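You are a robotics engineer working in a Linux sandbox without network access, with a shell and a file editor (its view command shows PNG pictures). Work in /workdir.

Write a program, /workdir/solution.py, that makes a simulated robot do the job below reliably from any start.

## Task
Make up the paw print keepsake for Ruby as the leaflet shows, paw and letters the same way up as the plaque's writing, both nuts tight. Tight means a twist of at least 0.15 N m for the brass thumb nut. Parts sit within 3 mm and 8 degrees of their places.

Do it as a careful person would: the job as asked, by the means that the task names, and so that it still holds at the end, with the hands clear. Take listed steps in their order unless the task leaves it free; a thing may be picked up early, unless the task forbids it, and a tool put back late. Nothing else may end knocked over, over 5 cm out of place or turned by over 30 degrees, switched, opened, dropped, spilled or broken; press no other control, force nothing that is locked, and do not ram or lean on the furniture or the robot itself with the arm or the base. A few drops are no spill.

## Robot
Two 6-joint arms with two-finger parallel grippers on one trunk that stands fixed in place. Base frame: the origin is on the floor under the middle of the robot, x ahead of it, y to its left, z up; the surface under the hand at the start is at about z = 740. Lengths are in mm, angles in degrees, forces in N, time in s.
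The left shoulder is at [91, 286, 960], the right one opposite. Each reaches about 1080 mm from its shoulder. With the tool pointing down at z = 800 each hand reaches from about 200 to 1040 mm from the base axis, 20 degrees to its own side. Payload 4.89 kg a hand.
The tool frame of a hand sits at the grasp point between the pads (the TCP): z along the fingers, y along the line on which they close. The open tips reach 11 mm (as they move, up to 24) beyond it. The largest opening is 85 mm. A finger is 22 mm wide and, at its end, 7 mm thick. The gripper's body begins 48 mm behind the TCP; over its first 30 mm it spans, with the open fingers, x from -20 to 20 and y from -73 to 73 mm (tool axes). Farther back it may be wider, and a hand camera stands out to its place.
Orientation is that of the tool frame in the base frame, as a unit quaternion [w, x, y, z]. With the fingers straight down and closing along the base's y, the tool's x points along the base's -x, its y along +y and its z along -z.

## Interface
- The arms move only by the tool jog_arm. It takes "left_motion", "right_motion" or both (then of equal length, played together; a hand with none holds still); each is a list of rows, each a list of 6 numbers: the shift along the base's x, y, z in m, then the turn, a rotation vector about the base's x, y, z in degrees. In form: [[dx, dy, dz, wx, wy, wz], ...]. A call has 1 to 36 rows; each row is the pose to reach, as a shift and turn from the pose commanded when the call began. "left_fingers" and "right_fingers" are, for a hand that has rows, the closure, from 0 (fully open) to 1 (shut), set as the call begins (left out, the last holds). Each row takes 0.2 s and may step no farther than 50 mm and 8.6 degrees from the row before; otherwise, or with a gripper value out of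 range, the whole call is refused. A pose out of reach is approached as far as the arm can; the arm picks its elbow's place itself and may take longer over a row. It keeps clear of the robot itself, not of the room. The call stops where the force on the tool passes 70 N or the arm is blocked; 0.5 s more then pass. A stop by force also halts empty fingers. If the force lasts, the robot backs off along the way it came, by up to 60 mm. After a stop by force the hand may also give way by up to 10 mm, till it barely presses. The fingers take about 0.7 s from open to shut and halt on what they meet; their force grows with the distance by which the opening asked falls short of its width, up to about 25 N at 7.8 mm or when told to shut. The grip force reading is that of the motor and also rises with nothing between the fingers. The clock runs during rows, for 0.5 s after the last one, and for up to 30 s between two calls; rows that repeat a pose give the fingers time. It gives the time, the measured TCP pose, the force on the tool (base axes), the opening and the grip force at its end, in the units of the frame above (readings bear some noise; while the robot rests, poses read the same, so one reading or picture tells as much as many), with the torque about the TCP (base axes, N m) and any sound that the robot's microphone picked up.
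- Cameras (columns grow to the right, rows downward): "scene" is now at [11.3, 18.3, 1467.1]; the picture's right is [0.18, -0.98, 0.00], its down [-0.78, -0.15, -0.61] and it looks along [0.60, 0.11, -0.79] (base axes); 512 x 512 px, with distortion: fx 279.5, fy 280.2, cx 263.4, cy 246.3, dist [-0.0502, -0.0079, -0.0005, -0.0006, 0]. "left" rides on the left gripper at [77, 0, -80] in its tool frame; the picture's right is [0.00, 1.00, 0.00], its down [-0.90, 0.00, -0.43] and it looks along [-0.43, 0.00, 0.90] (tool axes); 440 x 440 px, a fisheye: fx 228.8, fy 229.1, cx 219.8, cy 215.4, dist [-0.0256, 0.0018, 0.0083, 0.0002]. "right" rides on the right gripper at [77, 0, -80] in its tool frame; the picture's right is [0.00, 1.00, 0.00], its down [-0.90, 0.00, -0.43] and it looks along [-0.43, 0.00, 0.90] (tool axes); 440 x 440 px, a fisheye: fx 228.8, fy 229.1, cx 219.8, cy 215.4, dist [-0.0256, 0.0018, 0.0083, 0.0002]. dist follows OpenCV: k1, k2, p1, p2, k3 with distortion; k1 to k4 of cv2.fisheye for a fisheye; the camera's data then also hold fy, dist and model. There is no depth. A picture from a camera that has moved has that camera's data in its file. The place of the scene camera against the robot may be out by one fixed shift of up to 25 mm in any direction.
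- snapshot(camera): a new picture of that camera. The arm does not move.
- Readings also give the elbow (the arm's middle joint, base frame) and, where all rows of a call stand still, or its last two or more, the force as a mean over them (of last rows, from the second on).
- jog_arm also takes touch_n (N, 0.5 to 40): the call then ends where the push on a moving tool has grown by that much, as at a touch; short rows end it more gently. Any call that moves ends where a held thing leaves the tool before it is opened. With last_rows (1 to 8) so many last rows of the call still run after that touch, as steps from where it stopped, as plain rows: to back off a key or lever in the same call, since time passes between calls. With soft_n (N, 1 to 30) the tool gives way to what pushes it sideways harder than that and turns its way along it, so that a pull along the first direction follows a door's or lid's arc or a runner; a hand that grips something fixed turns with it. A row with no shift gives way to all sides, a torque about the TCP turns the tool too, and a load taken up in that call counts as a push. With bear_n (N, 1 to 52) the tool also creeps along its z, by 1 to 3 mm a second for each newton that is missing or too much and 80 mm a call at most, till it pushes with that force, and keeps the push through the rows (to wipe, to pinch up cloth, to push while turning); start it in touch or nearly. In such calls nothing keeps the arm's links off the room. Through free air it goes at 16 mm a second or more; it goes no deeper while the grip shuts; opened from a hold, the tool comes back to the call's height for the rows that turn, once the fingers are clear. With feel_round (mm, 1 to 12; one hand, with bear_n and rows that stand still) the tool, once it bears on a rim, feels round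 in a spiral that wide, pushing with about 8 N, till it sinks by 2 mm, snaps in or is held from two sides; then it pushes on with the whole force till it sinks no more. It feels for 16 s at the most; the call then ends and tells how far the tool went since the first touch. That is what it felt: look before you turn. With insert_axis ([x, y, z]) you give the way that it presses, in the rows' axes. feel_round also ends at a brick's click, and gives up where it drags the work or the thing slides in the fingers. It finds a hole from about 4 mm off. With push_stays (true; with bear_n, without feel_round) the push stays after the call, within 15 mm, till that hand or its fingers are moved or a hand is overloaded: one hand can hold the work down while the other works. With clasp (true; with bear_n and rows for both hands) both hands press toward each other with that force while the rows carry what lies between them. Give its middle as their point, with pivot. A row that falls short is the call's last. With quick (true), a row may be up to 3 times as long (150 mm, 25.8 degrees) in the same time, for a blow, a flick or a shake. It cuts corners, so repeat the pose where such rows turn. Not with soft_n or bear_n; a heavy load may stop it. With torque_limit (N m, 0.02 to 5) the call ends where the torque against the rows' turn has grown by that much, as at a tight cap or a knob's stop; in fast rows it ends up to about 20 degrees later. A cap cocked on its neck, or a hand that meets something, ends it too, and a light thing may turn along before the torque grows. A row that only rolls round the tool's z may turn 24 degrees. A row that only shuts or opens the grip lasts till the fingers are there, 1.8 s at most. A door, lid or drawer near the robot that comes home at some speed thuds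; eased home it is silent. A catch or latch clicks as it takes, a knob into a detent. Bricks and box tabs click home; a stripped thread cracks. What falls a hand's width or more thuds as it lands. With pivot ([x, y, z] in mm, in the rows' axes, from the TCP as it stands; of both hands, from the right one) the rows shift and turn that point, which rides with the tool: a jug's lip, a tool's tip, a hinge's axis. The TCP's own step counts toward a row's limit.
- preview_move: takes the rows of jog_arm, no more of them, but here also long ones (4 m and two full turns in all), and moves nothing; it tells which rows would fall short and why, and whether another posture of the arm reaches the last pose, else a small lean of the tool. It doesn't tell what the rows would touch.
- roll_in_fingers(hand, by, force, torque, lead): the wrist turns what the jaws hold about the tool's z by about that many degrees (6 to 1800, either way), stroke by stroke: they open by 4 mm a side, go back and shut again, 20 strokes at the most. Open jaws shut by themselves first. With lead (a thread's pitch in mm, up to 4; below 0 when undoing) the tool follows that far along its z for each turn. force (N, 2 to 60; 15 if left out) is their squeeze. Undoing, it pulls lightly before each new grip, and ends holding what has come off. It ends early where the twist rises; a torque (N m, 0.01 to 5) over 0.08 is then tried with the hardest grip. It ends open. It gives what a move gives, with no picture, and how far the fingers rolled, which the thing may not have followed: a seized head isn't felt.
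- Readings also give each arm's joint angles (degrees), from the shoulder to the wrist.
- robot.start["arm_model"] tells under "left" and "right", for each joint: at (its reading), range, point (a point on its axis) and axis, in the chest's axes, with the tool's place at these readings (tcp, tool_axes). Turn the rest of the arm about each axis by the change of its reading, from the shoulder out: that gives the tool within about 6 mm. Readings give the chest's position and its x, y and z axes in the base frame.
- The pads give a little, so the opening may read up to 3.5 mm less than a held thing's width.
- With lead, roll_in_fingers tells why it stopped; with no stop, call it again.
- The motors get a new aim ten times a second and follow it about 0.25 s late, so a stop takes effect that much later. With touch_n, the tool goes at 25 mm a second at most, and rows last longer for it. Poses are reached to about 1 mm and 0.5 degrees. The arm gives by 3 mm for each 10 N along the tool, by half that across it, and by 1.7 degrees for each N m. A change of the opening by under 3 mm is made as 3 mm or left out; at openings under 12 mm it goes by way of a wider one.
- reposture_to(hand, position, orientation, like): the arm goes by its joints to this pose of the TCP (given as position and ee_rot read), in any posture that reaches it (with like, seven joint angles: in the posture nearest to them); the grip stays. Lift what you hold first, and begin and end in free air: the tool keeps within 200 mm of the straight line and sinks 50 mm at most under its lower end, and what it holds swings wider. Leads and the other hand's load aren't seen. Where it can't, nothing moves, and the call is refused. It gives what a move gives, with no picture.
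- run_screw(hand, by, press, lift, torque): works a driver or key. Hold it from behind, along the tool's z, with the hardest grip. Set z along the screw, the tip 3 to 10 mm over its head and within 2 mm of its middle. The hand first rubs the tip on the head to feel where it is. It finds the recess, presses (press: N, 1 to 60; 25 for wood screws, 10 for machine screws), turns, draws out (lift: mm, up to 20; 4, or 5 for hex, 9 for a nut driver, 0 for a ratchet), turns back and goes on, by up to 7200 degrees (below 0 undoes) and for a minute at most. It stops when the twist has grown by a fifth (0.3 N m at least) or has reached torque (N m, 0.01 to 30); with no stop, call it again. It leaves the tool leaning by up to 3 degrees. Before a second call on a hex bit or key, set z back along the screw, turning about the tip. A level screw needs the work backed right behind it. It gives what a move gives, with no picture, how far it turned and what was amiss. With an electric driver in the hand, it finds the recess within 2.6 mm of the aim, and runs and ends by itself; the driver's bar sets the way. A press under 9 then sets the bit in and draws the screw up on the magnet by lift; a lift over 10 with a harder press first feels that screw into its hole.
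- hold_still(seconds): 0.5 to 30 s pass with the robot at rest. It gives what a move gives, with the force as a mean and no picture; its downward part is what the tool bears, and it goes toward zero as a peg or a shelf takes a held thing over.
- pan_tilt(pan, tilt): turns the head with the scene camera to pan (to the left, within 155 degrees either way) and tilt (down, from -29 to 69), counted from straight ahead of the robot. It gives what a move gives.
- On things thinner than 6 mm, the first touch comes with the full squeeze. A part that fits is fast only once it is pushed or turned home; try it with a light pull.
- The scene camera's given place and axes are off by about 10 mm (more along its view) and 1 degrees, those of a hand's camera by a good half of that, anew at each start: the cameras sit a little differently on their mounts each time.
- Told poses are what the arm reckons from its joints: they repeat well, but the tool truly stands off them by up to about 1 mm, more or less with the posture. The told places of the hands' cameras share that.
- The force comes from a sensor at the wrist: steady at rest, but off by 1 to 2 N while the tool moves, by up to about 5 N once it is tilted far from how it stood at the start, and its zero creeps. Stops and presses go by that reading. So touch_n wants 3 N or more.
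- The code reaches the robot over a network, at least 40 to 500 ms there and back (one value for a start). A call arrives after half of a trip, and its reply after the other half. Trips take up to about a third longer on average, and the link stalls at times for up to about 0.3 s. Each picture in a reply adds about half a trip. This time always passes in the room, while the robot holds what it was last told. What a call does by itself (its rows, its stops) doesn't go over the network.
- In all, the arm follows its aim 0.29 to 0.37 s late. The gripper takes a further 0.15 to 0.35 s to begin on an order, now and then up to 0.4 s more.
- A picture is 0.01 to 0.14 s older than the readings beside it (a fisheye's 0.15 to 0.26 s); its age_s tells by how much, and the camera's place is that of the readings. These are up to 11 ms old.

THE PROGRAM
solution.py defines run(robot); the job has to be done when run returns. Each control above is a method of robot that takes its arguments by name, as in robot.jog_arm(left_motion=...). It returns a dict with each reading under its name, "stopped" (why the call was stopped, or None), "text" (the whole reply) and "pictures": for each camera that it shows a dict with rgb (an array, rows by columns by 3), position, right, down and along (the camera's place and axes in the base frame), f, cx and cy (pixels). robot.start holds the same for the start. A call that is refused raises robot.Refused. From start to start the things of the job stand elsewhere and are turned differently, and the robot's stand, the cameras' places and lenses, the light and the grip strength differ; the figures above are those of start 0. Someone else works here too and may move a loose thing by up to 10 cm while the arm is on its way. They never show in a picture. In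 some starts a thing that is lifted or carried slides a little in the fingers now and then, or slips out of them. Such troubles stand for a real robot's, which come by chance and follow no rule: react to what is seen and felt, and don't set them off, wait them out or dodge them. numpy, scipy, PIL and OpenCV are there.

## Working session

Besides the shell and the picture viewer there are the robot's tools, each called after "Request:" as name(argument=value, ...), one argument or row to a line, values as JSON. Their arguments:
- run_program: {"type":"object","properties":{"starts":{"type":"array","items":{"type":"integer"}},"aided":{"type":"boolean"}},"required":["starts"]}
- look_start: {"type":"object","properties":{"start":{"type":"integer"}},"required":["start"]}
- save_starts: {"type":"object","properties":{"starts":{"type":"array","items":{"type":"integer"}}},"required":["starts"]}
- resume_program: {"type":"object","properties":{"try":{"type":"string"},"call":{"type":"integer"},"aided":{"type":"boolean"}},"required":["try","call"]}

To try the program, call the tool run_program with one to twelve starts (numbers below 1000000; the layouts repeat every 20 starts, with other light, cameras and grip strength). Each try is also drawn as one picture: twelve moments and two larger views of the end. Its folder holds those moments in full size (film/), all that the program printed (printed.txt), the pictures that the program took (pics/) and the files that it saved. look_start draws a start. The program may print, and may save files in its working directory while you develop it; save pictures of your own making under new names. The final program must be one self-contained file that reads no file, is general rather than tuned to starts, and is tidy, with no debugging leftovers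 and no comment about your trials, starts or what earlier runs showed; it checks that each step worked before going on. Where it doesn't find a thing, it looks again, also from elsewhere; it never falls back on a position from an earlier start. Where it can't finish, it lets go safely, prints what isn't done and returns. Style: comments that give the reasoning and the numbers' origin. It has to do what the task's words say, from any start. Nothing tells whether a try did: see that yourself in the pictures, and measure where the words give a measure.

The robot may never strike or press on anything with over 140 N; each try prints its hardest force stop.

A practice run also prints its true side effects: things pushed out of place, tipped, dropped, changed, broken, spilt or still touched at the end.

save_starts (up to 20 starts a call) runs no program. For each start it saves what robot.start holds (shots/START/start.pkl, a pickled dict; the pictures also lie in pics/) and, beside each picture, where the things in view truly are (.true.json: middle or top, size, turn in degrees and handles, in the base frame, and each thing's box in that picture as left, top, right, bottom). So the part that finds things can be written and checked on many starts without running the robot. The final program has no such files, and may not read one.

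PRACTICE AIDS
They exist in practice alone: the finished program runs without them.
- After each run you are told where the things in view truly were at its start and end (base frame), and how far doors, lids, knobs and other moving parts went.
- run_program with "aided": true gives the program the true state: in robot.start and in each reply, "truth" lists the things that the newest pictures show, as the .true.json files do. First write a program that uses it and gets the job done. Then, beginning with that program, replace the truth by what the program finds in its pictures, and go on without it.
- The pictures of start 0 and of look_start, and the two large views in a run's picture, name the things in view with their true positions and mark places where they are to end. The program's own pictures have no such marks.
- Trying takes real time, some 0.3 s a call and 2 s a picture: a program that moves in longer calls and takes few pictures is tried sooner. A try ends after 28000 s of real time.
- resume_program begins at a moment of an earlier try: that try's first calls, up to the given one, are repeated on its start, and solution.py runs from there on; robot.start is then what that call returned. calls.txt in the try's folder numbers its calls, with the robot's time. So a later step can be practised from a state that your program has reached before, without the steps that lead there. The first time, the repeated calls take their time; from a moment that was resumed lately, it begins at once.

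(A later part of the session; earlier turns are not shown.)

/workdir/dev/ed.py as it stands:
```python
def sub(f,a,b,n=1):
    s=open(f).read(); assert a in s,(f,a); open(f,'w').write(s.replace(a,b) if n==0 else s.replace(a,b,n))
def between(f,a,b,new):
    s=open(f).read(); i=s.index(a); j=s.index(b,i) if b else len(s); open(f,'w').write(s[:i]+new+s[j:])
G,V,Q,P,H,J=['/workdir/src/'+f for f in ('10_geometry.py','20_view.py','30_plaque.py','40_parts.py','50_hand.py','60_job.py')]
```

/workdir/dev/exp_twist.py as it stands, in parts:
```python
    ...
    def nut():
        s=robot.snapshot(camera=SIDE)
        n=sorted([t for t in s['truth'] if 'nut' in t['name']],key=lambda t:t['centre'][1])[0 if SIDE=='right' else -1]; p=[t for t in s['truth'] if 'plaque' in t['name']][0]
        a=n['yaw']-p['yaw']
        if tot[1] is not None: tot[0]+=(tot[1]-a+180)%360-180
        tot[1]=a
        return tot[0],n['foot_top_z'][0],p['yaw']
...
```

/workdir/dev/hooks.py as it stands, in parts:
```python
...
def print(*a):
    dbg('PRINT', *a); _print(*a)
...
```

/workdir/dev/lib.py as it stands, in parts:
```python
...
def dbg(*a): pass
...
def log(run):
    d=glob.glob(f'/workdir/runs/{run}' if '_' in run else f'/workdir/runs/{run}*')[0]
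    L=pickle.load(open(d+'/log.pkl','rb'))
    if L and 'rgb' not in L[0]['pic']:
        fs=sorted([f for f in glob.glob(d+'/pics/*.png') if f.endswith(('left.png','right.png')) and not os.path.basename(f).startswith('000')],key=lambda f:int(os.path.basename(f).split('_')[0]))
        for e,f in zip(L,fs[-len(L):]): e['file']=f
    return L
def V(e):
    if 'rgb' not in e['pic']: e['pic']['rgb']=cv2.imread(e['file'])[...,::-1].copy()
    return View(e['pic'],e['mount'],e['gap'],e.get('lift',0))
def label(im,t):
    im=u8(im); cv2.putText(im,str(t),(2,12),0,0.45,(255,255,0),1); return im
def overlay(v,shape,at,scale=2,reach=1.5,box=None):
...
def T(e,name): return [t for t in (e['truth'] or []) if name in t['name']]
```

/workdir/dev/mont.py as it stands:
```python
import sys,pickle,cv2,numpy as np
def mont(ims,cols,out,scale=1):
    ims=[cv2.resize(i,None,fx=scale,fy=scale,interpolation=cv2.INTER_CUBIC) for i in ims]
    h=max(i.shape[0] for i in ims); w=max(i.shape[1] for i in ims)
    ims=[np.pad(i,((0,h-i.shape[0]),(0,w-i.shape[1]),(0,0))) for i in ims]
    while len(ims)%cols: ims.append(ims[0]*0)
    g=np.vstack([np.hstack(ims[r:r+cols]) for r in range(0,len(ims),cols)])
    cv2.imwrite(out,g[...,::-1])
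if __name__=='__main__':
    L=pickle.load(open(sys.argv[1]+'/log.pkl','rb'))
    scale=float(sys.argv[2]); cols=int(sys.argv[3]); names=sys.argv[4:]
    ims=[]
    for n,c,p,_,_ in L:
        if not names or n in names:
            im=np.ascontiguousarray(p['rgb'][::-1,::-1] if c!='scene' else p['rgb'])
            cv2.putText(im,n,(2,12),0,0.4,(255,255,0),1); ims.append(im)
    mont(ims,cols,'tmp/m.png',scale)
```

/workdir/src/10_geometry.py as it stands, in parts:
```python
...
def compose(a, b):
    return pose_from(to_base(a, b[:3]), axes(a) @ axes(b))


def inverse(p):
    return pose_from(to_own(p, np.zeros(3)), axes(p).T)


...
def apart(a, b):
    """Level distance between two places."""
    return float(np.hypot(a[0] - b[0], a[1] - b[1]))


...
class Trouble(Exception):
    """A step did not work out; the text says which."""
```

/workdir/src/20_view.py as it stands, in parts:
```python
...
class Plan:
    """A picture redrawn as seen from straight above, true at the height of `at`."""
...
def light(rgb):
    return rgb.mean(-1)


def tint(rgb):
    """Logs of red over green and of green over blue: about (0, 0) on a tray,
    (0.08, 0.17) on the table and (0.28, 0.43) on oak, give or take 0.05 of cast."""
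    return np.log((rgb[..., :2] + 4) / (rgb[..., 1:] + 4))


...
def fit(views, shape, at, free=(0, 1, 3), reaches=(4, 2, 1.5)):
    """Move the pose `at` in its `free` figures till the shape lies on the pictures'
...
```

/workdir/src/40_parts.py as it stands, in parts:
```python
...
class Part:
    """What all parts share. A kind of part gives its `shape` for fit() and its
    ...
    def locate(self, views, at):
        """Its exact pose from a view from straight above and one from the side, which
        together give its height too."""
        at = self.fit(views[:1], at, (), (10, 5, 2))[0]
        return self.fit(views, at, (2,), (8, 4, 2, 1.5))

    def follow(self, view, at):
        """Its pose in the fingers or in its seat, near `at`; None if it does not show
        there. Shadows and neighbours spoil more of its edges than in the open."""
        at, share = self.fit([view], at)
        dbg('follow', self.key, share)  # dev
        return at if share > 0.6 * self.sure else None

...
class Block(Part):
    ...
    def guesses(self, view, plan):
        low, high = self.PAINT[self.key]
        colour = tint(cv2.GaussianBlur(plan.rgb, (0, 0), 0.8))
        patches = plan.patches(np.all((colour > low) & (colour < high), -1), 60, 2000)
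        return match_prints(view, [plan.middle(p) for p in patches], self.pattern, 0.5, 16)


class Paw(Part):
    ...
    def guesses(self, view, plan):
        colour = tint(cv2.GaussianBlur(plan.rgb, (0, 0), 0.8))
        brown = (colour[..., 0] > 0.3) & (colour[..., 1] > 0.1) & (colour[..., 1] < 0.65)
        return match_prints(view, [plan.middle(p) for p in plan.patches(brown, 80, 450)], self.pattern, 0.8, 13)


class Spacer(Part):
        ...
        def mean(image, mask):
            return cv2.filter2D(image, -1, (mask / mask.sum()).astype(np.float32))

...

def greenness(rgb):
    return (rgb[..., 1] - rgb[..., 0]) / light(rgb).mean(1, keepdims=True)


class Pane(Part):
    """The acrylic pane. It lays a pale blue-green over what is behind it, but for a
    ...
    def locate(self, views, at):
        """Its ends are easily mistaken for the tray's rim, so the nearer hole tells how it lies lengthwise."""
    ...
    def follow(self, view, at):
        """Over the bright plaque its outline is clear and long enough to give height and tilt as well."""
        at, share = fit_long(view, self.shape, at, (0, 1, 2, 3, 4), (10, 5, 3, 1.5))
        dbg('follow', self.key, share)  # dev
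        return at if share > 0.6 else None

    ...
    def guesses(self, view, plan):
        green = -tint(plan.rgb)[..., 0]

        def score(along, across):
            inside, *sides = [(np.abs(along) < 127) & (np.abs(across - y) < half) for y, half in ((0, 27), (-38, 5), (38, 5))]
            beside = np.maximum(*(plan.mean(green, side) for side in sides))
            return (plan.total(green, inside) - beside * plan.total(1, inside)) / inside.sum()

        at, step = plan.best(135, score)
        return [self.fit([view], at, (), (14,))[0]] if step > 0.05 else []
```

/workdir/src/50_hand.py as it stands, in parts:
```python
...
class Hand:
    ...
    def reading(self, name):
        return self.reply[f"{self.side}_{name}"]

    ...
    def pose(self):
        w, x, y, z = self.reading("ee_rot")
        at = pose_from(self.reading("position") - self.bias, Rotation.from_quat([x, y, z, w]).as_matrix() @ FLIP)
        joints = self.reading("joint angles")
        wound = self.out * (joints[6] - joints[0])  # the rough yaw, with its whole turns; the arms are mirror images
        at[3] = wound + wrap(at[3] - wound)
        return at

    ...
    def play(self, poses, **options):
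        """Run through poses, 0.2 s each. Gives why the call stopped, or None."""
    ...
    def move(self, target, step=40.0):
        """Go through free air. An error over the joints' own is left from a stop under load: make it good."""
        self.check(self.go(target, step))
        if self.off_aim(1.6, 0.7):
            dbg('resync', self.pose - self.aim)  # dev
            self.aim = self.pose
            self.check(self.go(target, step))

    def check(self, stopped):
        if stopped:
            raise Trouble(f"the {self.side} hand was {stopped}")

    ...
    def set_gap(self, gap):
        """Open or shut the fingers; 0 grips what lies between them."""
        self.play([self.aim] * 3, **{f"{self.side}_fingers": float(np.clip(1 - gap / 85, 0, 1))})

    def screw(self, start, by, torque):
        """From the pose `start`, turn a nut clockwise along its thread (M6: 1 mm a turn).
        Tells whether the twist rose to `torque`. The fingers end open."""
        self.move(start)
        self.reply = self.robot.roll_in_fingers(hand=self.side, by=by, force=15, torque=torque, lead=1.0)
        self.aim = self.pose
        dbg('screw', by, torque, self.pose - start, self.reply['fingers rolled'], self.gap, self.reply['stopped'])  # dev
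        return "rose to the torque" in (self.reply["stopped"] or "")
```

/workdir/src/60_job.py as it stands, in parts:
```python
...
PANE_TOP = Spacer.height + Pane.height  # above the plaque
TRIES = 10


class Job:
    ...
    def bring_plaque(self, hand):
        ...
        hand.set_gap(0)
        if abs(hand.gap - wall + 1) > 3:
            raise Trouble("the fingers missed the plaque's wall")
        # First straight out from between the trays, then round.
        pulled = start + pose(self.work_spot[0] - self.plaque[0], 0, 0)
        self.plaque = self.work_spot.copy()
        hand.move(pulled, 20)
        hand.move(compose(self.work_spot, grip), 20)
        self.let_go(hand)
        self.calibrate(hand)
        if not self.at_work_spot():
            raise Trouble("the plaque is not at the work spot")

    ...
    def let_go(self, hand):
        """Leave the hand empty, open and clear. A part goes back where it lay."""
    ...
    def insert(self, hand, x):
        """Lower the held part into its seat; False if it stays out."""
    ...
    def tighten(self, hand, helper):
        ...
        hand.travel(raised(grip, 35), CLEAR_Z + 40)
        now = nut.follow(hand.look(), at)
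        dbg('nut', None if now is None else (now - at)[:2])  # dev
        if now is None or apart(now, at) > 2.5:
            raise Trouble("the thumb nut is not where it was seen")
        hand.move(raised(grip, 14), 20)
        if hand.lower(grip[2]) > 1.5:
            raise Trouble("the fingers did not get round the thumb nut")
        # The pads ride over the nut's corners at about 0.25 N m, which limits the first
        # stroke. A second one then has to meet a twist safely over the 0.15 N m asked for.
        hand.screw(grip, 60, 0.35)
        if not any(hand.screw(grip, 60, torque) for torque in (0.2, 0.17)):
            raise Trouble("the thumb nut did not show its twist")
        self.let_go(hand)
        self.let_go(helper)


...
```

Request:
resume_program(
  try="022_start43",
  call=441,
  aided=true,
)

```text
start 43: the program ran to its end; ended at 1431 s after 218 calls; force stops 0; side effects: none; picture: runs/028_start43/film.png
truly, at the start (base frame, mm): oak plaque middle [876.0, 137.0, 767.0], turned -7.0 degrees; paw cast middle [955.0, 470.0, 752.0], turned -90.0 degrees; red letter block middle [840.0, 370.0, 753.0], turned -82.0 degrees; yellow letter block middle [845.0, 492.0, 753.0], turned -96.0 degrees; green letter block middle [950.0, 372.0, 753.0], turned -100.0 degrees; blue letter block middle [870.0, 430.0, 753.0], turned -85.0 degrees; acrylic pane middle [960.0, -140.0, 758.0], turned -87.0 degrees; spacer sleeve middle [849.0, -50.0, 752.0], turned -87.0 degrees; spacer sleeve middle [852.0, -110.0, 752.0], turned -87.0 degrees; brass thumb nut middle [855.0, -175.0, 751.0], turned -87.0 degrees; brass thumb nut middle [858.0, -237.0, 751.0], turned -87.0 degrees; keepsake parts tray middle [898.0, -143.0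, 747.0], turned -87.0 degrees
truly, at the end (base frame, mm): oak plaque middle [640.0, 148.0, 767.0], turned -92.0 degrees; paw cast middle [643.0, 214.0, 761.0], turned -92.0 degrees; red letter block middle [641.0, 159.0, 762.0], turned -92.0 degrees; yellow letter block middle [640.0, 128.0, 762.0], turned -92.0 degrees; green letter block middle [638.0, 97.0, 762.0], turned -92.0 degrees; blue letter block middle [637.0, 66.0, 762.0], turned -92.0 degrees; acrylic pane middle [640.0, 147.0, 780.0], turned -92.0 degrees; spacer sleeve middle [635.0, 34.0, 768.0], turned 108.0 degrees; spacer sleeve middle [645.0, 262.0, 768.0], turned -89.0 degrees; brass thumb nut middle [635.0, 34.0, 791.0], turned -120.0 degrees; brass thumb nut middle [645.0, 262.0, 791.0], turned -127.0 degrees; keepsake parts tray middle [900.0, 430.0, 746.0], turned -90.0 degrees; keepsake parts tray middle [898.0, -143.0, 747.0], turned -87.0 degrees
```

```bash
cd /workdir; cut -c1-200 runs/028_start43/exp.txt | head -30
```

```text
0 1 (15.0, 784.0, -92.0) [10, 7, -1, 16, 19, 16, 20, 17, 15, 11, 0, 16, 21, 22, 19, 10, 5, 3] 26.2
1 1 (21.0, 784.0, -92.0) [26, 17, 22, 15, 10, 0, 15, 21, 19, 17, 10, 7, 9, 18, 21, 17, 12, 7] 26.9
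2 1 (26.0, 784.0, -92.0) [0, 19, 18, 13, 15, 10, 4, 14, 17, 17, 16, 9, 4, 6, 23, 16, 20, 13] 26.9
3 1 (30.0, 784.0, -92.0) [9, -1, 23, 21, 20, 14, 10, -2, 19, 25, 19, 17, 9, 6, 12, 24, 24, 15] 26.9
4 -1 (23.0, 784.0, -91.0) [-10, 2, -18, -20, -24, -17, -11, -10, -5, -24, -21, -17, -14, -10, -2, -13, -22, -23] 26.9
5 -1 (18.0, 784.0, -91.0) [-12, -10, -4, -10, -23, -20, -19, -15, -9, 1, -15, -20, -19, -13, -12, -7, -11, -20] 26.2
6 1 (22.0, 784.0, -92.0) [20, 17, 22, 18, 13, 7, 4, 22, 19, 20, 12, 7, 1, 20, 16, 17, 14, 9] 26.9
7 1 (27.0, 784.0, -92.0) [-1, 18, 22, 21, 16, 12, 6, 10, 25, 18, 17, 13, 7, 3, 21, 20, 21, 14] 26.9
8 1 (31.0, 784.0, -92.0) [10, -2, 17, 21, 22, 17, 10, 4, 13, 21, 21, 18, 12, 6, 7, 25, 14, 21] 26.9
9 1 (35.0, 784.0, -92.0) [15, 8, -3, 22, 23, 20, 13, 9, 0, 17, 23, 18, 16, 10, 6, 13, 24, 20] 26.9
```

```bash
cd /workdir; cat > dev/exp_twist2.py <<'E'
import numpy as np
def run(robot):
    out=open('exp.txt','w')
    last={}; tot={'right':207,'left':0}
    def nuts():
        s=robot.snapshot(camera='scene')
        tr=s['truth']+robot.snapshot(camera='right')['truth']+robot.snapshot(camera='left')['truth']
        n=sorted([t for t in tr if 'nut' in t['name']],key=lambda t:t['centre'][1]); p=[t for t in tr if 'plaque' in t['name']][0]
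        for side,t in (('right',n[0]),('left',n[-1])):
            a=t['yaw']-p['yaw']
            if side in last: tot[side]+=(last[side]-a+180)%360-180
            last[side]=a
        return n
    def jog(side,rows,f=None):
        return robot.jog_arm(**{side+'_motion':[[0,0,0,0,0,a] if np.isscalar(a) else a for a in rows]},**({} if f is None else {side+'_fingers':f}))
    def line(side,d,n):
        return jog(side,[[float(x) for x in np.array(d)*min(1,(i+1)/n)] for i in range(n+2)])
    n=nuts()
    r=jog('right',[0]*3,1-74/85); r=line('right',[0,0,.04,0,0,0],4); r=jog('right',[0]*3,.5)
    q=r['right_joint angles']; yaw=q[0]-q[6]
    p=np.array(r['right_position']); d=np.array(n[0]['centre'][:2])-p[:2]
    print('yaw',yaw,p,d,file=out)
    r=line('right',[d[0]/1000,d[1]/1000,0,0,0,120-yaw],12)
    r=line('right',[0,0,(810-r['right_position'][2])/1000,0,0,0],8)
    print(r['right_position'],r['right_force'],file=out)
    at={'right':0,'left':0}
    for side in at: jog(side,[0]*3,1-30/85)
    for k,(side,s,count) in enumerate(PLAN):
        want=0 if s>0 else -90
        jog(side,[0]*3,0.5)
        if want!=at[side]: line(side,[0,0,0,0,0,want-at[side]],6); at[side]=want
        zero=jog(side,[0]*3)[side+'_torque'][2]
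        r=jog(side,[0]*3,1.0)
        tq=[]
        for i in range(count):
            r=jog(side,[-2.5*s,-5*s,-5*s]); tq.append(int(round(100*(r[side+'_torque'][2]-zero))))
        at[side]-=5*count*s
        jog(side,[0]*3,1-31/85)
        nuts()
        print(side,s,tot,tq,file=out,flush=True)
E
(cat dev/exp_twist2.py; echo "R,L='right','left'; PLAN=[(L,1,12),(R,-1,18),(L,1,12),(R,-1,18),(L,1,12),(R,-1,18),(L,1,18),(L,1,6),(R,1,18),(R,1,18),(L,1,18),(R,1,18),(L,1,18),(R,1,18),(L,1,18)]") > solution.py
```

```text
(no output)
```

Request:
resume_program(
  try="022_start43",
  call=441,
  aided=true,
)

```text
start 43: the program ran to its end; ended at 1610 s after 368 calls; force stops 0; side effects: keepsake nut0 is still touched; picture: runs/029_start43/film.png
truly, at the start (base frame, mm): oak plaque middle [876.0, 137.0, 767.0], turned -7.0 degrees; paw cast middle [955.0, 470.0, 752.0], turned -90.0 degrees; red letter block middle [840.0, 370.0, 753.0], turned -82.0 degrees; yellow letter block middle [845.0, 492.0, 753.0], turned -96.0 degrees; green letter block middle [950.0, 372.0, 753.0], turned -100.0 degrees; blue letter block middle [870.0, 430.0, 753.0], turned -85.0 degrees; acrylic pane middle [960.0, -140.0, 758.0], turned -87.0 degrees; spacer sleeve middle [849.0, -50.0, 752.0], turned -87.0 degrees; spacer sleeve middle [852.0, -110.0, 752.0], turned -87.0 degrees; brass thumb nut middle [855.0, -175.0, 751.0], turned -87.0 degrees; brass thumb nut middle [858.0, -237.0, 751.0], turned -87.0 degrees; keepsake parts tray middle [898.0, -143.0, 747.0], turned -87.0 degrees
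truly, at the end (base frame, mm): oak plaque middle [637.0, 146.0, 767.0], turned -93.0 degrees; paw cast middle [641.0, 212.0, 761.0], turned -92.0 degrees; red letter block middle [638.0, 158.0, 762.0], turned -93.0 degrees; yellow letter block middle [636.0, 126.0, 762.0], turned -92.0 degrees; green letter block middle [635.0, 95.0, 762.0], turned -93.0 degrees; blue letter block middle [633.0, 64.0, 762.0], turned -93.0 degrees; acrylic pane middle [638.0, 145.0, 780.0], turned -92.0 degrees; spacer sleeve middle [632.0, 32.0, 768.0], turned 108.0 degrees; spacer sleeve middle [643.0, 260.0, 768.0], turned -89.0 degrees; brass thumb nut middle [632.0, 32.0, 791.0], turned -117.0 degrees; brass thumb nut middle [643.0, 260.0, 791.0], turned -121.0 degrees; keepsake parts tray middle [900.0, 430.0, 746.0], turned -90.0 degrees; keepsake parts tray middle [898.0, -143.0, 747.0], turned -87.0 degrees
```

```bash
cd /workdir; cut -c1-200 runs/029_start43/exp.txt | head -30
```

```text
yaw 88.7 [638.7  69.6 827.3] [  0.3 -36.6]
[639.0, 32.9, 810.2] [0.9, 0.7, -0.2]
left 1 {'right': 208.0, 'left': 11.0} [11, 8, 0, 15, 20, 27, 20, 18, 13, 7, 8, 23]
right -1 {'right': 206.0, 'left': 11.0} [-10, -3, -12, -32, -24, -19, -14, -7, -10, -31, -24, -21, -15, -8, -8, -25, -25, -22]
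left 1 {'right': 206.0, 'left': 12.0} [22, 15, 13, 8, -1, 19, 22, 17, 13, 9, -1, 16]
right -1 {'right': 205.0, 'left': 12.0} [-9, -5, -6, -21, -22, -17, -14, -6, -3, -22, -26, -21, -13, -8, 2, -20, -26, -20]
left 1 {'right': 205.0, 'left': 13.0} [24, 23, 19, 10, 2, 20, 25, 22, 19, 13, 8, 16]
right -1 {'right': 204.0, 'left': 13.0} [-13, -8, 0, -22, -22, -22, -13, -8, -1, -18, -29, -22, -15, -10, 0, -17, -27, -19]
left 1 {'right': 204.0, 'left': 16.0} [30, 21, 20, 11, 7, 10, 29, 22, 20, 14, 9, 9, 25, 22, 21, 11, 6, 3]
left 1 {'right': 204.0, 'left': 16.0} [22, 22, 19, 13, 10, 0]
right 1 {'right': 204.0, 'left': 16.0} [6, 8, 30, 25, 20, 13, 8, 5, 26, 27, 19, 13, 5, 7, 28, 25, 20, 13]
right 1 {'right': 204.0, 'left': 16.0} [8, 6, 30, 26, 20, 14, 9, 7, 29, 26, 20, 13, 7, 6, 28, 25, 20, 13]
left 1 {'right': 204.0, 'left': 19.0} [23, 30, 19, 16, 10, 3, 13, 26, 23, 19, 11, 7, 12, 27, 22, 17, 10, 7]
right 1 {'right': 203.0, 'left': 18.0} [5, 11, 27, 22, 20, 12, 9, 4, 27, 23, 19, 14, 8, 4, 27, 26, 18, 13]
left 1 {'right': 204.0, 'left': 26.0} [12, 21, 28, 19, 14, 11, 6, 8, 24, 19, 15, 10, 6, 5, 23, 24, 16, 13]
right 1 {'right': 204.0, 'left': 26.0} [3, 11, 29, 27, 19, 15, 10, 3, 26, 23, 17, 15, 9, 1, 26, 23, 18, 15]
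left 1 {'right': 203.0, 'left': 28.0} [7, 10, 21, 22, 20, 13, 9, 2, 15, 27, 21, 16, 10, 6, 13, 27, 20, 15]
```

```bash
cd /workdir; python3 - <<'E'
exec(open('dev/ed.py').read())
between(H,'    def screw(self',None,'''    def screw(self, start, by, torque):
        """From the pose `start`, turn a nut clockwise along its thread (M6: 1 mm a turn).
        Tells whether the twist rose to `torque`. The fingers end open."""
        self.move(start)
        self.reply = self.robot.roll_in_fingers(hand=self.side, by=by, force=15, torque=torque, lead=1.0)
        self.aim = self.pose
        dbg('screw', by, torque, self.pose - start, self.reply['fingers rolled'], self.gap, self.reply['stopped'])  # dev
        return "rose to the torque" in (self.reply["stopped"] or "")

    def twist(self, start, width):
        """From the pose `start`, grip a nut hard and turn the hand a quarter turn clockwise.
        Gives the twist (N m) at every 5 degrees. The fingers end open."""
        self.move(start)
        zero, twists = self.reading("torque")[2], []
        self.set_gap(0)
        if abs(self.gap - width) > 3:
            raise Trouble("the fingers missed the thumb nut")
        for turn in range(5, 95, 5):
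            self.check(self.play([start - pose(0, 0, 0, turn)] * 2))
            twists.append(self.reading("torque")[2] - zero)
        self.set_gap(width + 16)
        dbg('twist', np.round(np.array(twists) * 100).astype(int).tolist(), zero)  # dev
        return np.array(twists)
''')
between(J,'        # The pads ride over the nut','        self.let_go(hand)\n        self.let_go(helper)','''        # A nut may catch and then run on for half a turn, so one high reading proves nothing.
        # On a nut that stands, the pads ride over a corner every 30 degrees, at 0.2 to 0.3 N m.
        # It counts as tight once it has held against six corners in a row.
        corners = []
        while len(corners) < 6 or min(corners[-6:]) < TIGHT:
            if len(corners) >= 24:
                raise Trouble("the thumb nut does not hold its twist")
            corners += list(hand.twist(grip, nut.width).reshape(3, 6).max(1))
        print(f"The {hand.side} nut holds {min(corners[-6:]):.2f} N m.")
''')
sub(J,'TRIES = 10\n','TIGHT = 0.18  # N m: the 0.15 asked for, and three times the sensor\'s noise\nTRIES = 10\n')
E
sed -n '/find pane/,/seated pane/p' runs/022_start124/dbg.txt | cut -c1-170; python3 - <<'E'
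import sys; sys.path.insert(0,'dev')
from lib import *
L=log('022_start124')
for i in range(66,84):
    e=L[i]; print(i,e['name'],[(t['centre'],t['yaw'],t.get('tilt')) for t in T(e,'pane')])
E
```

```text
[463 #66 c241] find pane [array([ 772.26, -195.22,  762.  ,   90.94])]
[472 #68 c247] located pane [ 768.79 -187.37  762.37   91.15] 0.47 90.94 0
[482 #69 c252] gripped [ 0.57  0.76 -0.09] 0.43 [ 30.4   -0.91 -10.29  -0.2    0.19  -0.13] 0.0
[482 #69 c252] PRINT Try 1 of 10: the fingers missed the pane.
[494 #70 c258] find pane [array([ 770.55, -194.63,  762.  ,   91.19])]
[503 #72 c264] located pane [ 769.18 -185.91  763.45   91.2 ] 0.37 91.19 0
[503 #72 c264] PRINT Try 2 of 10: the pane is not where it was seen.
[510 #73 c268] find pane []
[514 #74 c270] find pane []
[519 #75 c272] find pane []
[525 #76 c274] find pane [array([ 767.2 , -196.51,  762.  ,   91.21])]
[533 #78 c280] located pane [ 768.17 -183.31  762.22   90.97] 0.33 91.21 0
[533 #78 c280] PRINT Try 3 of 10: the pane is not where it was seen.
[540 #79 c284] find pane []
[545 #80 c286] find pane []
[549 #81 c288] find pane []
[554 #82 c290] find pane [array([ 920.24, -191.95,  762.  ,   91.11])]
[563 #84 c296] located pane [ 919.74 -201.73  761.48   91.1 ] 0.54 91.11 0
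[573 #85 c301] gripped [-1.09  0.23  0.02] 0.52 [ 29.57   0.57 -11.02  -0.13  -0.05  -0.03] 58.1
[581 #86 c304] track [-0.14 -0.12 -0.03] 0.89
[581 #86 c304] follow pane 0.93
[581 #86 c304] hover [-0.41 -0.   -0.77  0.23 -1.69  0.  ] 58.1
[584 #87 c306] track [-0.03  0.27 -0.01] 0.94
[584 #87 c306] follow pane 0.97
[584 #87 c306] hover [ 0.06 -0.19 -1.58 -0.11 -0.87 -0.  ] 58.1
[608 #87 c320] lowered [-0.17  0.34 -0.38  0.22 -0.09 -0.12] [-1.0, 0.3, -0.3]
[625 #87 c321] felt [ 2.63 -0.16 -1.18 -0.11 -0.01 -0.03] [-1.4, 0.3, 3.6]
[630 #88 c324] track [2.84 0.28 0.25] 0.97
[630 #88 c324] follow pane 0.95
[630 #88 c324] seated pane [ 0.42 -0.03 -0.22 -0.3   0.03  0.  ]
66 find [([920.0, -202.0, 758.0], -89.0, 0)]
67 pick [([920.0, -202.0, 758.0], -89.0, 0)]
68 pick [([920.0, -202.0, 758.0], -89.0, 0)]
69 pick [([920.0, -202.0, 758.0], -89.0, 0)]
70 find [([920.0, -202.0, 758.0], -89.0, 0)]
71 pick [([920.0, -202.0, 758.0], -89.0, 0)]
72 pick [([920.0, -202.0, 758.0], -89.0, 0)]
73 find [([920.0, -202.0, 758.0], -89.0, 0)]
74 find [([920.0, -202.0, 758.0], -89.0, 0)]
75 find [([920.0, -202.0, 758.0], -89.0, 0)]
76 find [([920.0, -202.0, 758.0], -89.0, 0)]
77 pick [([920.0, -202.0, 758.0], -89.0, 0)]
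78 pick [([920.0, -202.0, 758.0], -89.0, 0)]
79 find [([920.0, -202.0, 758.0], -89.0, 0)]
80 find [([920.0, -202.0, 758.0], -89.0, 0)]
81 find [([920.0, -202.0, 758.0], -89.0, 0)]
82 find [([920.0, -202.0, 758.0], -89.0, 0)]
83 pick [([920.0, -202.0, 758.0], -89.0, 0)]
```

```bash
cd /workdir; grep -n "def twist" src/50_hand.py; python3 - <<'E'
import sys; sys.path.insert(0,'dev')
from lib import *
L=log('022_start124')
ims=[]
for i in (66,73,82):
    v=V(L[i]); p=Plan(v,pose(850,-200,762),(220,220),1.0)
    ims.append(label(p.rgb*p.seen[...,None],i))
for i in (66,73,82):
    v=V(L[i]); p=Plan(v,pose(850,-200,762),(220,220),1.0)
    g=-tint(cv2.GaussianBlur(p.rgb,(0,0),2))[...,0]
    ims.append(label(np.dstack([(g+0.15)*600*p.seen]*3),i))
im=np.vstack([np.hstack(ims[:3]),np.hstack(ims[3:])])
cv2.imwrite('tmp/m.png',im[...,::-1])
E
```

```text
162:    def twist(self, start, width):
```

View /workdir/tmp/m.png

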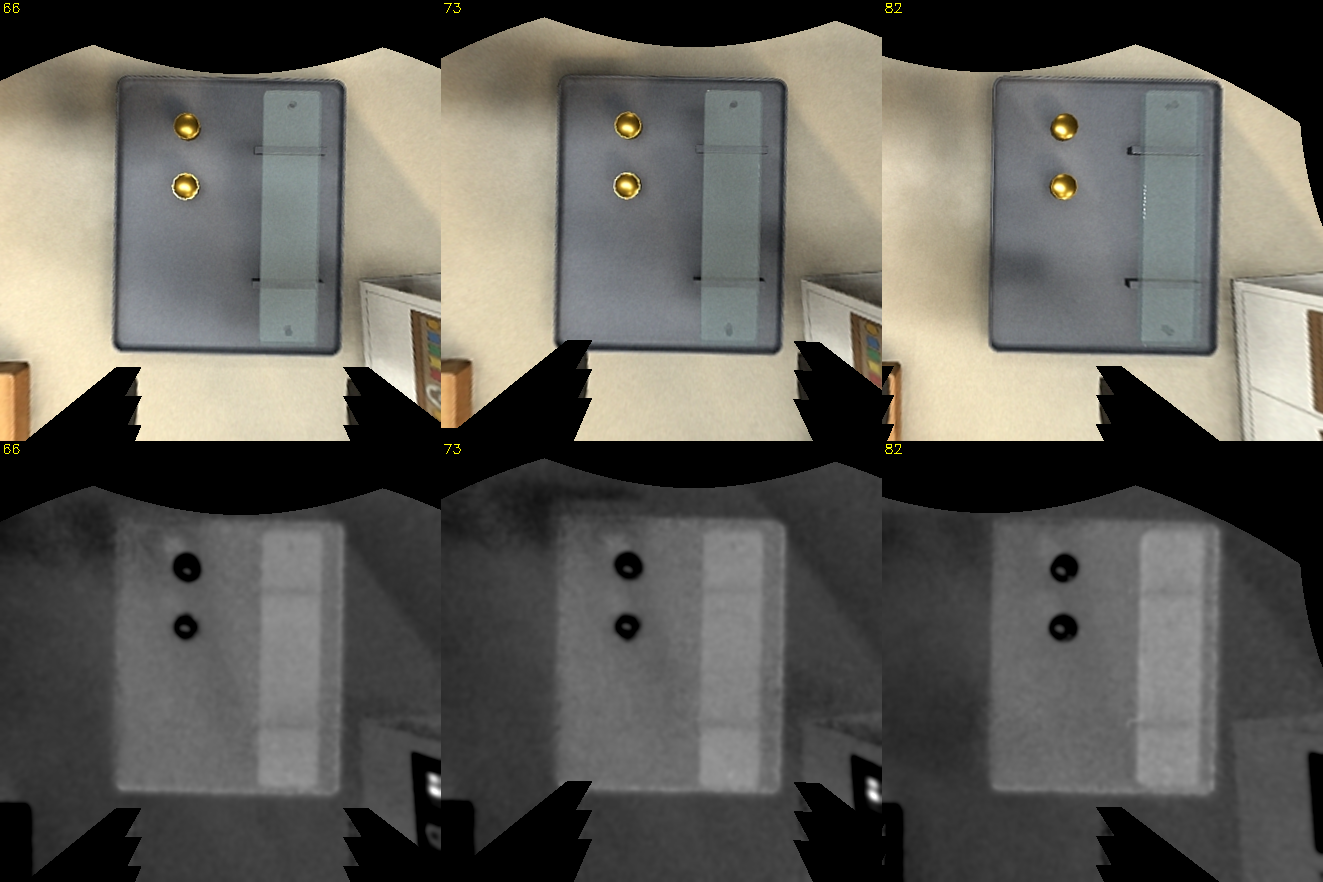

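```bash
cd /workdir; python3 - <<'E'
exec(open('dev/ed.py').read())
sub(P,'''        green = -tint(plan.rgb)[..., 0]
''','''        green = ndimage.median_filter(-tint(plan.rgb)[..., 0], 13)  # 39 mm: the nuts beside it drop out
''')
sub(P,'''        return [self.fit([view], at, (), (14,))[0]] if step > 0.05 else []''','''        dbg('step', step)  # dev
        return [self.fit([view], at, (), (14,))[0]] if step > 0.05 else []''')
E
cat > dev/t_pane.py <<'E'
import sys; sys.path.insert(0,'dev')
import lib
from lib import *
steps=[]
lib.__dict__['dbg']=lambda *a: steps.append(a[1]) if a[0]=='step' else None
for d in sorted(glob.glob('runs/*/log.pkl')):
    run=d.split('/')[1]
    if int(run[:3])<int(sys.argv[1]): continue
    L=log(run); n=0
    for i,e in enumerate(L):
        if e['name']!='find' or e['side']!='right': continue
        t=T(e,'pane')
        if not t or t[0]['centre'][2]>765: continue
        n+=1
        if n>4 and run!='022_start124': continue
        v=V(e); p=Pane(); steps.clear()
        plan=Plan(v,pose(*v.eye[:2],762),(220,220),3.0)
        g=p.guesses(v,plan)
        r=[p.fit([v],a,(),(6,3,1.5)) for a in g]
        print(run,i,round(steps[0],3),[(np.round(a[:2]-t[0]['centre'][:2],0).tolist(),round(s,2)) for a,s in r])
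E
python3 dev/t_pane.py 16
```

```text
018_start102 54 0.067 [([1.0, -12.0], np.float64(0.88))]
018_start102 60 0.066 [([1.0, -12.0], np.float64(0.89))]
018_start102 68 0.066 [([-1.0, 9.0], np.float64(0.84))]
018_start102 75 0.062 [([1.0, 5.0], np.float64(0.61))]
018_start107 54 0.067 [([-0.0, 10.0], np.float64(0.84))]
018_start107 60 0.066 [([-0.0, 11.0], np.float64(0.81))]
018_start107 67 0.067 [([1.0, -10.0], np.float64(0.86))]
018_start107 70 0.067 [([0.0, -10.0], np.float64(0.81))]
018_start21 59 0.065 [([1.0, -1.0], np.float64(0.85))]
018_start21 65 0.066 [([1.0, -1.0], np.float64(0.88))]
018_start21 72 0.066 [([1.0, -1.0], np.float64(0.89))]
018_start43 64 0.071 [([-1.0, 9.0], np.float64(0.84))]
018_start43 67 0.07 [([-1.0, 9.0], np.float64(0.8))]
018_start43 73 0.069 [([-1.0, 10.0], np.float64(0.8))]
018_start43 82 0.07 [([-1.0, 9.0], np.float64(0.77))]
022_start102 59 0.065 [([1.0, -12.0], np.float64(0.84))]
022_start102 65 0.066 [([1.0, -12.0], np.float64(0.85))]
022_start102 71 0.065 [([-1.0, 9.0], np.float64(0.82))]
022_start107 54 0.066 [([-0.0, 10.0], np.float64(0.89))]
022_start107 60 0.066 [([0.0, -10.0], np.float64(0.82))]
022_start107 66 0.066 [([0.0, -10.0], np.float64(0.87))]
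022_start107 72 0.071 [([1.0, -9.0], np.float64(0.81))]
022_start124 54 0.035 []
022_start124 60 0.036 []
022_start124 66 0.035 []
022_start124 70 0.041 []
022_start124 73 0.033 []
022_start124 74 0.036 []
022_start124 75 0.08 [([-470.0, 282.0], np.float64(0.3))]
022_start124 76 0.035 []
022_start124 79 0.037 []
022_start124 80 0.036 []
022_start124 81 0.076 [([-471.0, 284.0], np.float64(0.21))]
022_start124 82 0.03 []
022_start145 54 0.051 [([1.0, 9.0], np.float64(0.9))]
022_start145 60 0.051 [([1.0, 9.0], np.float64(0.87))]
022_start145 66 0.052 [([1.0, 9.0], np.float64(0.94))]
022_start145 70 0.05 []
022_start21 67 0.067 [([1.0, -1.0], np.float64(0.81))]
022_start21 73 0.069 [([0.0, -1.0], np.float64(0.92))]
022_start21 79 0.068 [([1.0, -1.0], np.float64(0.87))]
022_start43 54 0.07 [([1.0, -11.0], np.float64(0.87))]
022_start43 60 0.071 [([-0.0, -11.0], np.float64(0.77))]
022_start43 66 0.071 [([-1.0, 10.0], np.float64(0.81))]
```

```bash
cd /workdir; cp src/40_parts.py tmp/40_before.py; python3 - <<'E'
exec(open('dev/ed.py').read())
sub(P,'''        green = ndimage.median_filter(-tint(plan.rgb)[..., 0], 13)  # 39 mm: the nuts beside it drop out
''','''        green = ndimage.median_filter(tint(plan.rgb) @ [-1, 0.4], 13)  # 39 mm: the nuts beside it drop out
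''')
sub(P,'''def greenness(rgb):
    return (rgb[..., 1] - rgb[..., 0]) / light(rgb).mean(1, keepdims=True)
''','''def greenness(rgb):
    """Green over red, and 0.4 of green over blue: with that, table and tray come out alike."""
    return rgb @ [-1, 1.4, -0.4] / light(rgb).mean(1, keepdims=True)
''')
E
python3 dev/t_pane.py 16 | sed 's/np.float64//g' | awk '{printf "%s | ", $0; if (NR%2==0) print ""}'; echo; cat > dev/t_pane2.py <<'E'
import sys; sys.path.insert(0,'dev')
import lib
from lib import *
steps=[]
lib.__dict__['dbg']=lambda *a: steps.append(a[1]) if a[0]=='step' else None
for d in sorted(glob.glob('runs/022*/log.pkl')):
    run=d.split('/')[1]
    L=log(run); out=[]
    for i,e in enumerate(L):
        if e['name']!='find' or e['side']!='right': continue
        if 'pane' not in [k for k,_ in e['seated']]: continue
        v=V(e); p=Pane(); steps.clear()
        g=p.guesses(v,Plan(v,pose(*v.eye[:2],762),(220,220),3.0))
        out.append((round(float(steps[0]),3),[(a[:2].round().tolist(),round(float(p.fit([v],a,(),(6,3,1.5))[1]),2)) for a in g]))
    print(run,'no pane',out)
E
python3 dev/t_pane2.py
```

```text
018_start102 54 0.069 [([0.0, -0.0], (0.9))] | 018_start102 60 0.069 [([0.0, -0.0], (0.9))] | 
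018_start102 68 0.07 [([0.0, -0.0], (0.89))] | 018_start102 75 0.062 [([1.0, 5.0], (0.61))] | 
018_start107 54 0.073 [([0.0, 0.0], (0.8))] | 018_start107 60 0.073 [([0.0, 1.0], (0.82))] | 
018_start107 67 0.074 [([1.0, 1.0], (0.84))] | 018_start107 70 0.074 [([0.0, 1.0], (0.87))] | 
018_start21 59 0.07 [([1.0, -1.0], (0.81))] | 018_start21 65 0.07 [([1.0, -1.0], (0.79))] | 
018_start21 72 0.069 [([1.0, -1.0], (0.86))] | 018_start43 64 0.068 [([-1.0, -1.0], (0.83))] | 
018_start43 67 0.068 [([-1.0, 1.0], (0.78))] | 018_start43 73 0.067 [([-0.0, 0.0], (0.82))] | 
018_start43 82 0.068 [([-1.0, 0.0], (0.82))] | 022_start102 59 0.068 [([-0.0, 0.0], (0.89))] | 
022_start102 65 0.068 [([-1.0, 0.0], (0.89))] | 022_start102 71 0.07 [([-0.0, -0.0], (0.86))] | 
022_start107 54 0.073 [([0.0, 1.0], (0.93))] | 022_start107 60 0.073 [([0.0, 1.0], (0.81))] | 
022_start107 66 0.073 [([-0.0, 1.0], (0.91))] | 022_start107 72 0.075 [([0.0, 1.0], (0.84))] | 
022_start124 54 0.049 [] | 022_start124 60 0.05 [([0.0, -0.0], (0.72))] | 
022_start124 66 0.05 [] | 022_start124 70 0.052 [([0.0, 0.0], (0.8))] | 
022_start124 73 0.048 [] | 022_start124 74 0.035 [] | 
022_start124 75 0.071 [([-469.0, 281.0], (0.18))] | 022_start124 76 0.047 [] | 
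022_start124 79 0.051 [([0.0, -1.0], (0.84))] | 022_start124 80 0.033 [] | 
022_start124 81 0.067 [([-471.0, 284.0], (0.26))] | 022_start124 82 0.03 [] | 
022_start145 54 0.059 [([-0.0, -2.0], (0.87))] | 022_start145 60 0.059 [([-0.0, -2.0], (0.87))] | 
022_start145 66 0.059 [([-0.0, -2.0], (0.94))] | 022_start145 70 0.056 [([-0.0, -2.0], (0.76))] | 
022_start21 67 0.071 [([1.0, -1.0], (0.8))] | 022_start21 73 0.07 [([0.0, -1.0], (0.85))] | 
022_start21 79 0.07 [([1.0, -1.0], (0.84))] | 022_start43 54 0.068 [([0.0, 1.0], (0.93))] | 
022_start43 60 0.068 [([-1.0, 1.0], (0.72))] | 022_start43 66 0.068 [([-0.0, 1.0], (0.81))] | 

022_start102 no pane [(0.002, []), (0.002, [])]
022_start107 no pane [(0.003, []), (0.003, [])]
022_start124 no pane [(0.008, []), (0.007, [])]
022_start145 no pane [(0.014, []), (0.002, [])]
022_start21 no pane [(0.003, []), (0.003, [])]
022_start43 no pane [(0.004, []), (0.003, [])]
```

```bash
cd /workdir; sed -i 's/if step > 0.05 else \[\]/if step > 0.025 else []  # half of what a dull camera shows/' src/40_parts.py; cat > dev/t_pane3.py <<'E'
import sys; sys.path.insert(0,'dev')
import lib
from lib import *
sh=[]
lib.__dict__['dbg']=lambda *a: sh.append(round(float(a[2]),2)) if a[0]=='follow' else None
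for d in sorted(glob.glob('runs/022*/log.pkl')+glob.glob('runs/018*/log.pkl')):
    run=d.split('/')[1]
    L=log(run); p=Pane(); print(run)
    for i,e in enumerate(L):
        t=T(e,'pane')
        if not t: continue
        tr=pose(*t[0]['centre'][:2],t[0]['centre'][2]+4,t[0]['yaw']+180)
        if e['name']=='pick' and L[i-1]['name']=='pick' and L[i-2]['name']=='find' and apart(V(e).hand,tr)<45 and tr[2]<770:
            vs=[V(L[i-1]),V(e)]; a0=tr+pose(1,2,0,0.5)
            a,s=p.locate(vs,a0); b,u=Part.locate(p,vs,a0)
            print('  locate',i,(a-tr)[:4],round(s,2),'generic',(b-tr)[:4],round(u,2))
        if e['part']=='pane' and e['name']=='come_over':
            v=V(e); b=compose(v.hand,e['held']); a=p.follow(v,b)
            print('  follow',i,sh[-1],None if a is None else compose(inverse(b),a), 'truth', None if a is None else (a-tr)[:3], t[0]['tilt'])
E
python3 dev/t_pane3.py
```

```text
018_start102
  locate 70 [-0.16  0.03 -1.54  0.34] 0.92 generic [-0.16  0.03 -1.54  0.34] 0.92
  follow 72 0.92 [ 0.48  0.12 -4.95  0.24 -4.83 -0.  ] truth [ 0.17  0.06 -1.74] 5
  follow 74 0.99 [ 0.55 -0.4  -3.44  0.04 -3.7  -0.  ] truth [-0.4  -0.4  -0.53] 4
  locate 77 [-1.03  3.98  3.34 -1.81] 0.49 generic [-1.43 11.13  2.81 -1.81] 0.41
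  follow 79 0.94 [-2.69  2.46  7.01  2.44  7.31 -0.06] truth [ 0.25 -0.17 -1.37] 6
  locate 86 [-0.47  3.32 -0.26  1.8 ] 0.5 generic [-1.36  4.03  3.32 -1.33] 0.44
  follow 88 0.87 [-3.7  -1.09  6.16  0.62  7.77 -0.  ] truth [-0.05 -1.23 -0.94] 7
  locate 95 [-0.26  3.45 -3.71  1.07] 0.46 generic [-0.01 16.31 -2.35 -2.07] 0.46
  follow 97 0.94 [-3.89  1.81  6.1   2.26  7.63 -0.01] truth [ 0.65 -0.7  -0.22] 7
  locate 104 [ 0.06  2.93 -1.79  1.26] 0.49 generic [-0.32 14.11 -0.76 -1.83] 0.48
018_start107
  locate 72 [-0.39  0.67  0.35 -0.07] 0.54 generic [-0.38  0.67  0.36 -0.07] 0.54
  follow 74 0.54 None truth None 0
  follow 75 0.98 [ 0.39 -0.17 -0.52 -0.06 -0.17 -0.  ] truth [ 0.05 -0.12  0.13] 0
018_start21
  locate 74 [ 0.58 -0.68 -0.92  0.47] 0.8 generic [ 0.58 -0.67 -0.92  0.47] 0.8
  follow 76 0.93 [ 0.37 -0.02  0.28 -0.11 -0.24  0.  ] truth [ 0.37 -0.8  -0.99] 0
018_start43
  locate 84 [-0.47  1.1  -0.49 -0.47] 0.71 generic [-0.59  5.41 -0.7  -0.48] 0.69
  follow 86 0.57 None truth None 0
  follow 87 0.46 None truth None 1
  follow 88 0.36 None truth None 0
  follow 89 0.43 None truth None 0
  follow 90 0.5 None truth None 0
  follow 91 0.64 [-4.03 -0.29  0.75 -0.09 -0.08 -0.  ] truth [-0.71  1.65 -0.19] 0
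  follow 92 0.57 None truth None 0
  follow 93 0.5 None truth None 1
  locate 96 [-1.23  1.15 -0.58 -0.52] 0.67 generic [-1.4   6.46 -0.75 -0.55] 0.65
  follow 98 0.54 None truth None 0
  follow 99 0.39 None truth None 0
  follow 100 0.5 None truth None 1
  follow 101 0.5 None truth None 1
  follow 102 0.5 None truth None 0
  follow 103 0.29 None truth None 0
  follow 104 0.43 None truth None 0
  follow 105 0.43 None truth None 1
  follow 110 0.0 None truth None 0
022_start102
  locate 73 [-0.28 -0.17 -1.49  0.5 ] 0.87 generic [-0.28 -0.17 -1.48  0.49] 0.87
  follow 75 0.94 [ 0.55  0.15  1.03  0.26 -0.54  0.  ] truth [ 0.22  0.15 -0.79] 0
  follow 76 0.95 [-0.12  0.01  0.65  0.01  0.48  0.  ] truth [-0.7  -0.23 -0.31] 0
022_start107
  locate 68 [-0.29  0.34  0.18 -0.09] 0.67 generic [-0.29  0.36  0.18 -0.09] 0.67
  follow 70 0.89 [ 0.06 -0.22 -0.37 -0.13 -0.22 -0.  ] truth [-0.61  0.11 -0.92] 0
  follow 71 0.43 None truth None 0
  locate 74 [-0.22  0.31  0.11  0.35] 0.64 generic [-0.21  0.31  0.11  0.34] 0.61
  follow 76 0.64 [-0.13 -0.62 -0.46 -0.41 -0.19 -0.  ] truth [ 0.08 -0.42 -0.42] 0
  follow 77 0.98 [ 0.03  0.13  0.15  0.06  0.09 -0.  ] truth [-0.48 -0.32 -0.66] 0
022_start124
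  locate 84 [-0.24  0.23 -0.1   0.12] 0.6 generic [-0.24  0.24 -0.09  0.12] 0.61
  follow 86 0.86 [-0.49  0.11 -0.64  0.3  -1.59  0.  ] truth [-0.77 -0.38  0.73] 2
  follow 87 0.93 [ 0.04 -0.22 -1.62 -0.14 -0.85 -0.  ] truth [-1.1  -0.1  -0.35] 1
022_start145
  locate 68 [ 0.32 -1.36 -1.02 -0.08] 0.71 generic [ 0.32 -1.36 -1.02 -0.08] 0.7
  locate 72 [ 0.09 -1.34 -1.34 -0.4 ] 0.84 generic [ 0.09 -1.34 -1.34 -0.4 ] 0.85
  follow 74 0.91 [ 0.1   0.56  0.71  0.23 -0.09  0.  ] truth [ 0.75 -0.66 -0.14] 0
  follow 75 0.95 [-0.12  0.1  -0.08  0.02  0.16  0.  ] truth [ 0.66 -0.79 -0.55] 0
022_start21
  locate 81 [ 0.35 -1.17 -1.04  0.43] 0.83 generic [ 0.35 -1.18 -1.08  0.44] 0.82
  follow 83 0.94 [ 0.22 -0.56  1.25 -0.34 -0.12 -0.  ] truth [ 0.62 -0.14 -0.79] 0
  follow 84 0.97 [-0.02  0.06 -0.76 -0.01 -0.48 -0.  ] truth [ 0.15 -0.05 -1.12] 0
022_start43
  follow 70 0.95 [ 0.32 -0.26 -4.2  -0.02 -4.77 -0.  ] truth [-1.24  1.37  0.04] 5
  follow 71 0.82 [ 0.1  -0.15 -0.66 -0.04 -0.35  0.  ] truth [-0.3   0.27 -0.92] 0
```

```bash
cd /workdir; sed -n '/find pane/,/seated pane/p' runs/022_start107/dbg.txt | cut -c1-130; python3 - <<'E'
import sys; sys.path.insert(0,'dev')
from lib import *
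L=log('022_start107'); ims=[]
for i in (71,76):
    e=L[i]; v=V(e); p=Pane(); b=compose(v.hand,e['held'])
    a,s=fit([v],p.shape,b,(0,1,2,3,4),(10,5,3,1.5))
    ims.append(label(overlay(v,p.shape,a,scale=1.5),f'{i} {s:.2f} {np.round(compose(inverse(b),a),1)}'))
cv2.imwrite('tmp/m.png',np.hstack(ims)[...,::-1])
E
```

```text
[490 #66 c249] find pane [array([ 962.07, -177.19,  762.  ,   90.99])]
[499 #68 c256] located pane [ 961.77 -166.49  761.92   90.93] 0.68 90.99 12
[508 #69 c261] gripped [-0.92  0.03  0.26] 0.62 [ 30.39   0.02 -20.38  -0.1  -11.97  -0.03] 58.0
[518 #70 c264] track [0.6  0.09 0.01] 0.92
[518 #70 c264] follow pane 0.93
[518 #70 c264] hover [ 0.11 -0.18 -0.24 -0.1  -0.16 -0.  ] 58.0
[522 #71 c266] track [-0.13 -0.23 -0.03] 0.96
[522 #71 c266] follow pane 0.48
[522 #71 c266] hover None 58.0
[522 #71 c266] PRINT Try 1 of 10: the pane slid in the fingers.
[546 #72 c276] find pane [array([ 960.99, -155.78,  762.  ,   91.59])]
[555 #74 c284] located pane [ 960.83 -166.77  762.03   91.33] 0.66 91.59 24
[564 #75 c289] gripped [-0.79  0.08  0.67] 0.75 [ 29.1    0.5  -28.54   0.46 -23.99   0.39] 58.0
[572 #76 c292] track [ 0.22 -0.02  0.01] 0.94
[572 #76 c292] follow pane 0.61
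[572 #76 c292] hover [-0.14 -0.6  -0.42 -0.4  -0.17 -0.  ] 58.0
[575 #77 c294] track [-0.15  0.12  0.01] 0.92
[575 #77 c294] follow pane 1.0
[575 #77 c294] hover [ 0.01  0.11  0.18  0.06  0.1  -0.  ] 58.0
[583 #77 c298] lowered [-0.16  0.19 -0.3   0.02  0.02 -0.08] [0.5, 0.3, 1.6]
[600 #77 c299] felt [-0.56  2.99 -0.8  -0.66  0.26 -0.02] [-1.5, -0.9, 3.8]
[606 #78 c302] track [-0.19  2.27 -0.07] 0.93
[606 #78 c302] follow pane 1.0
[606 #78 c302] seated pane [-0.47  0.02 -0.51 -0.36  0.02 -0.  ]
```

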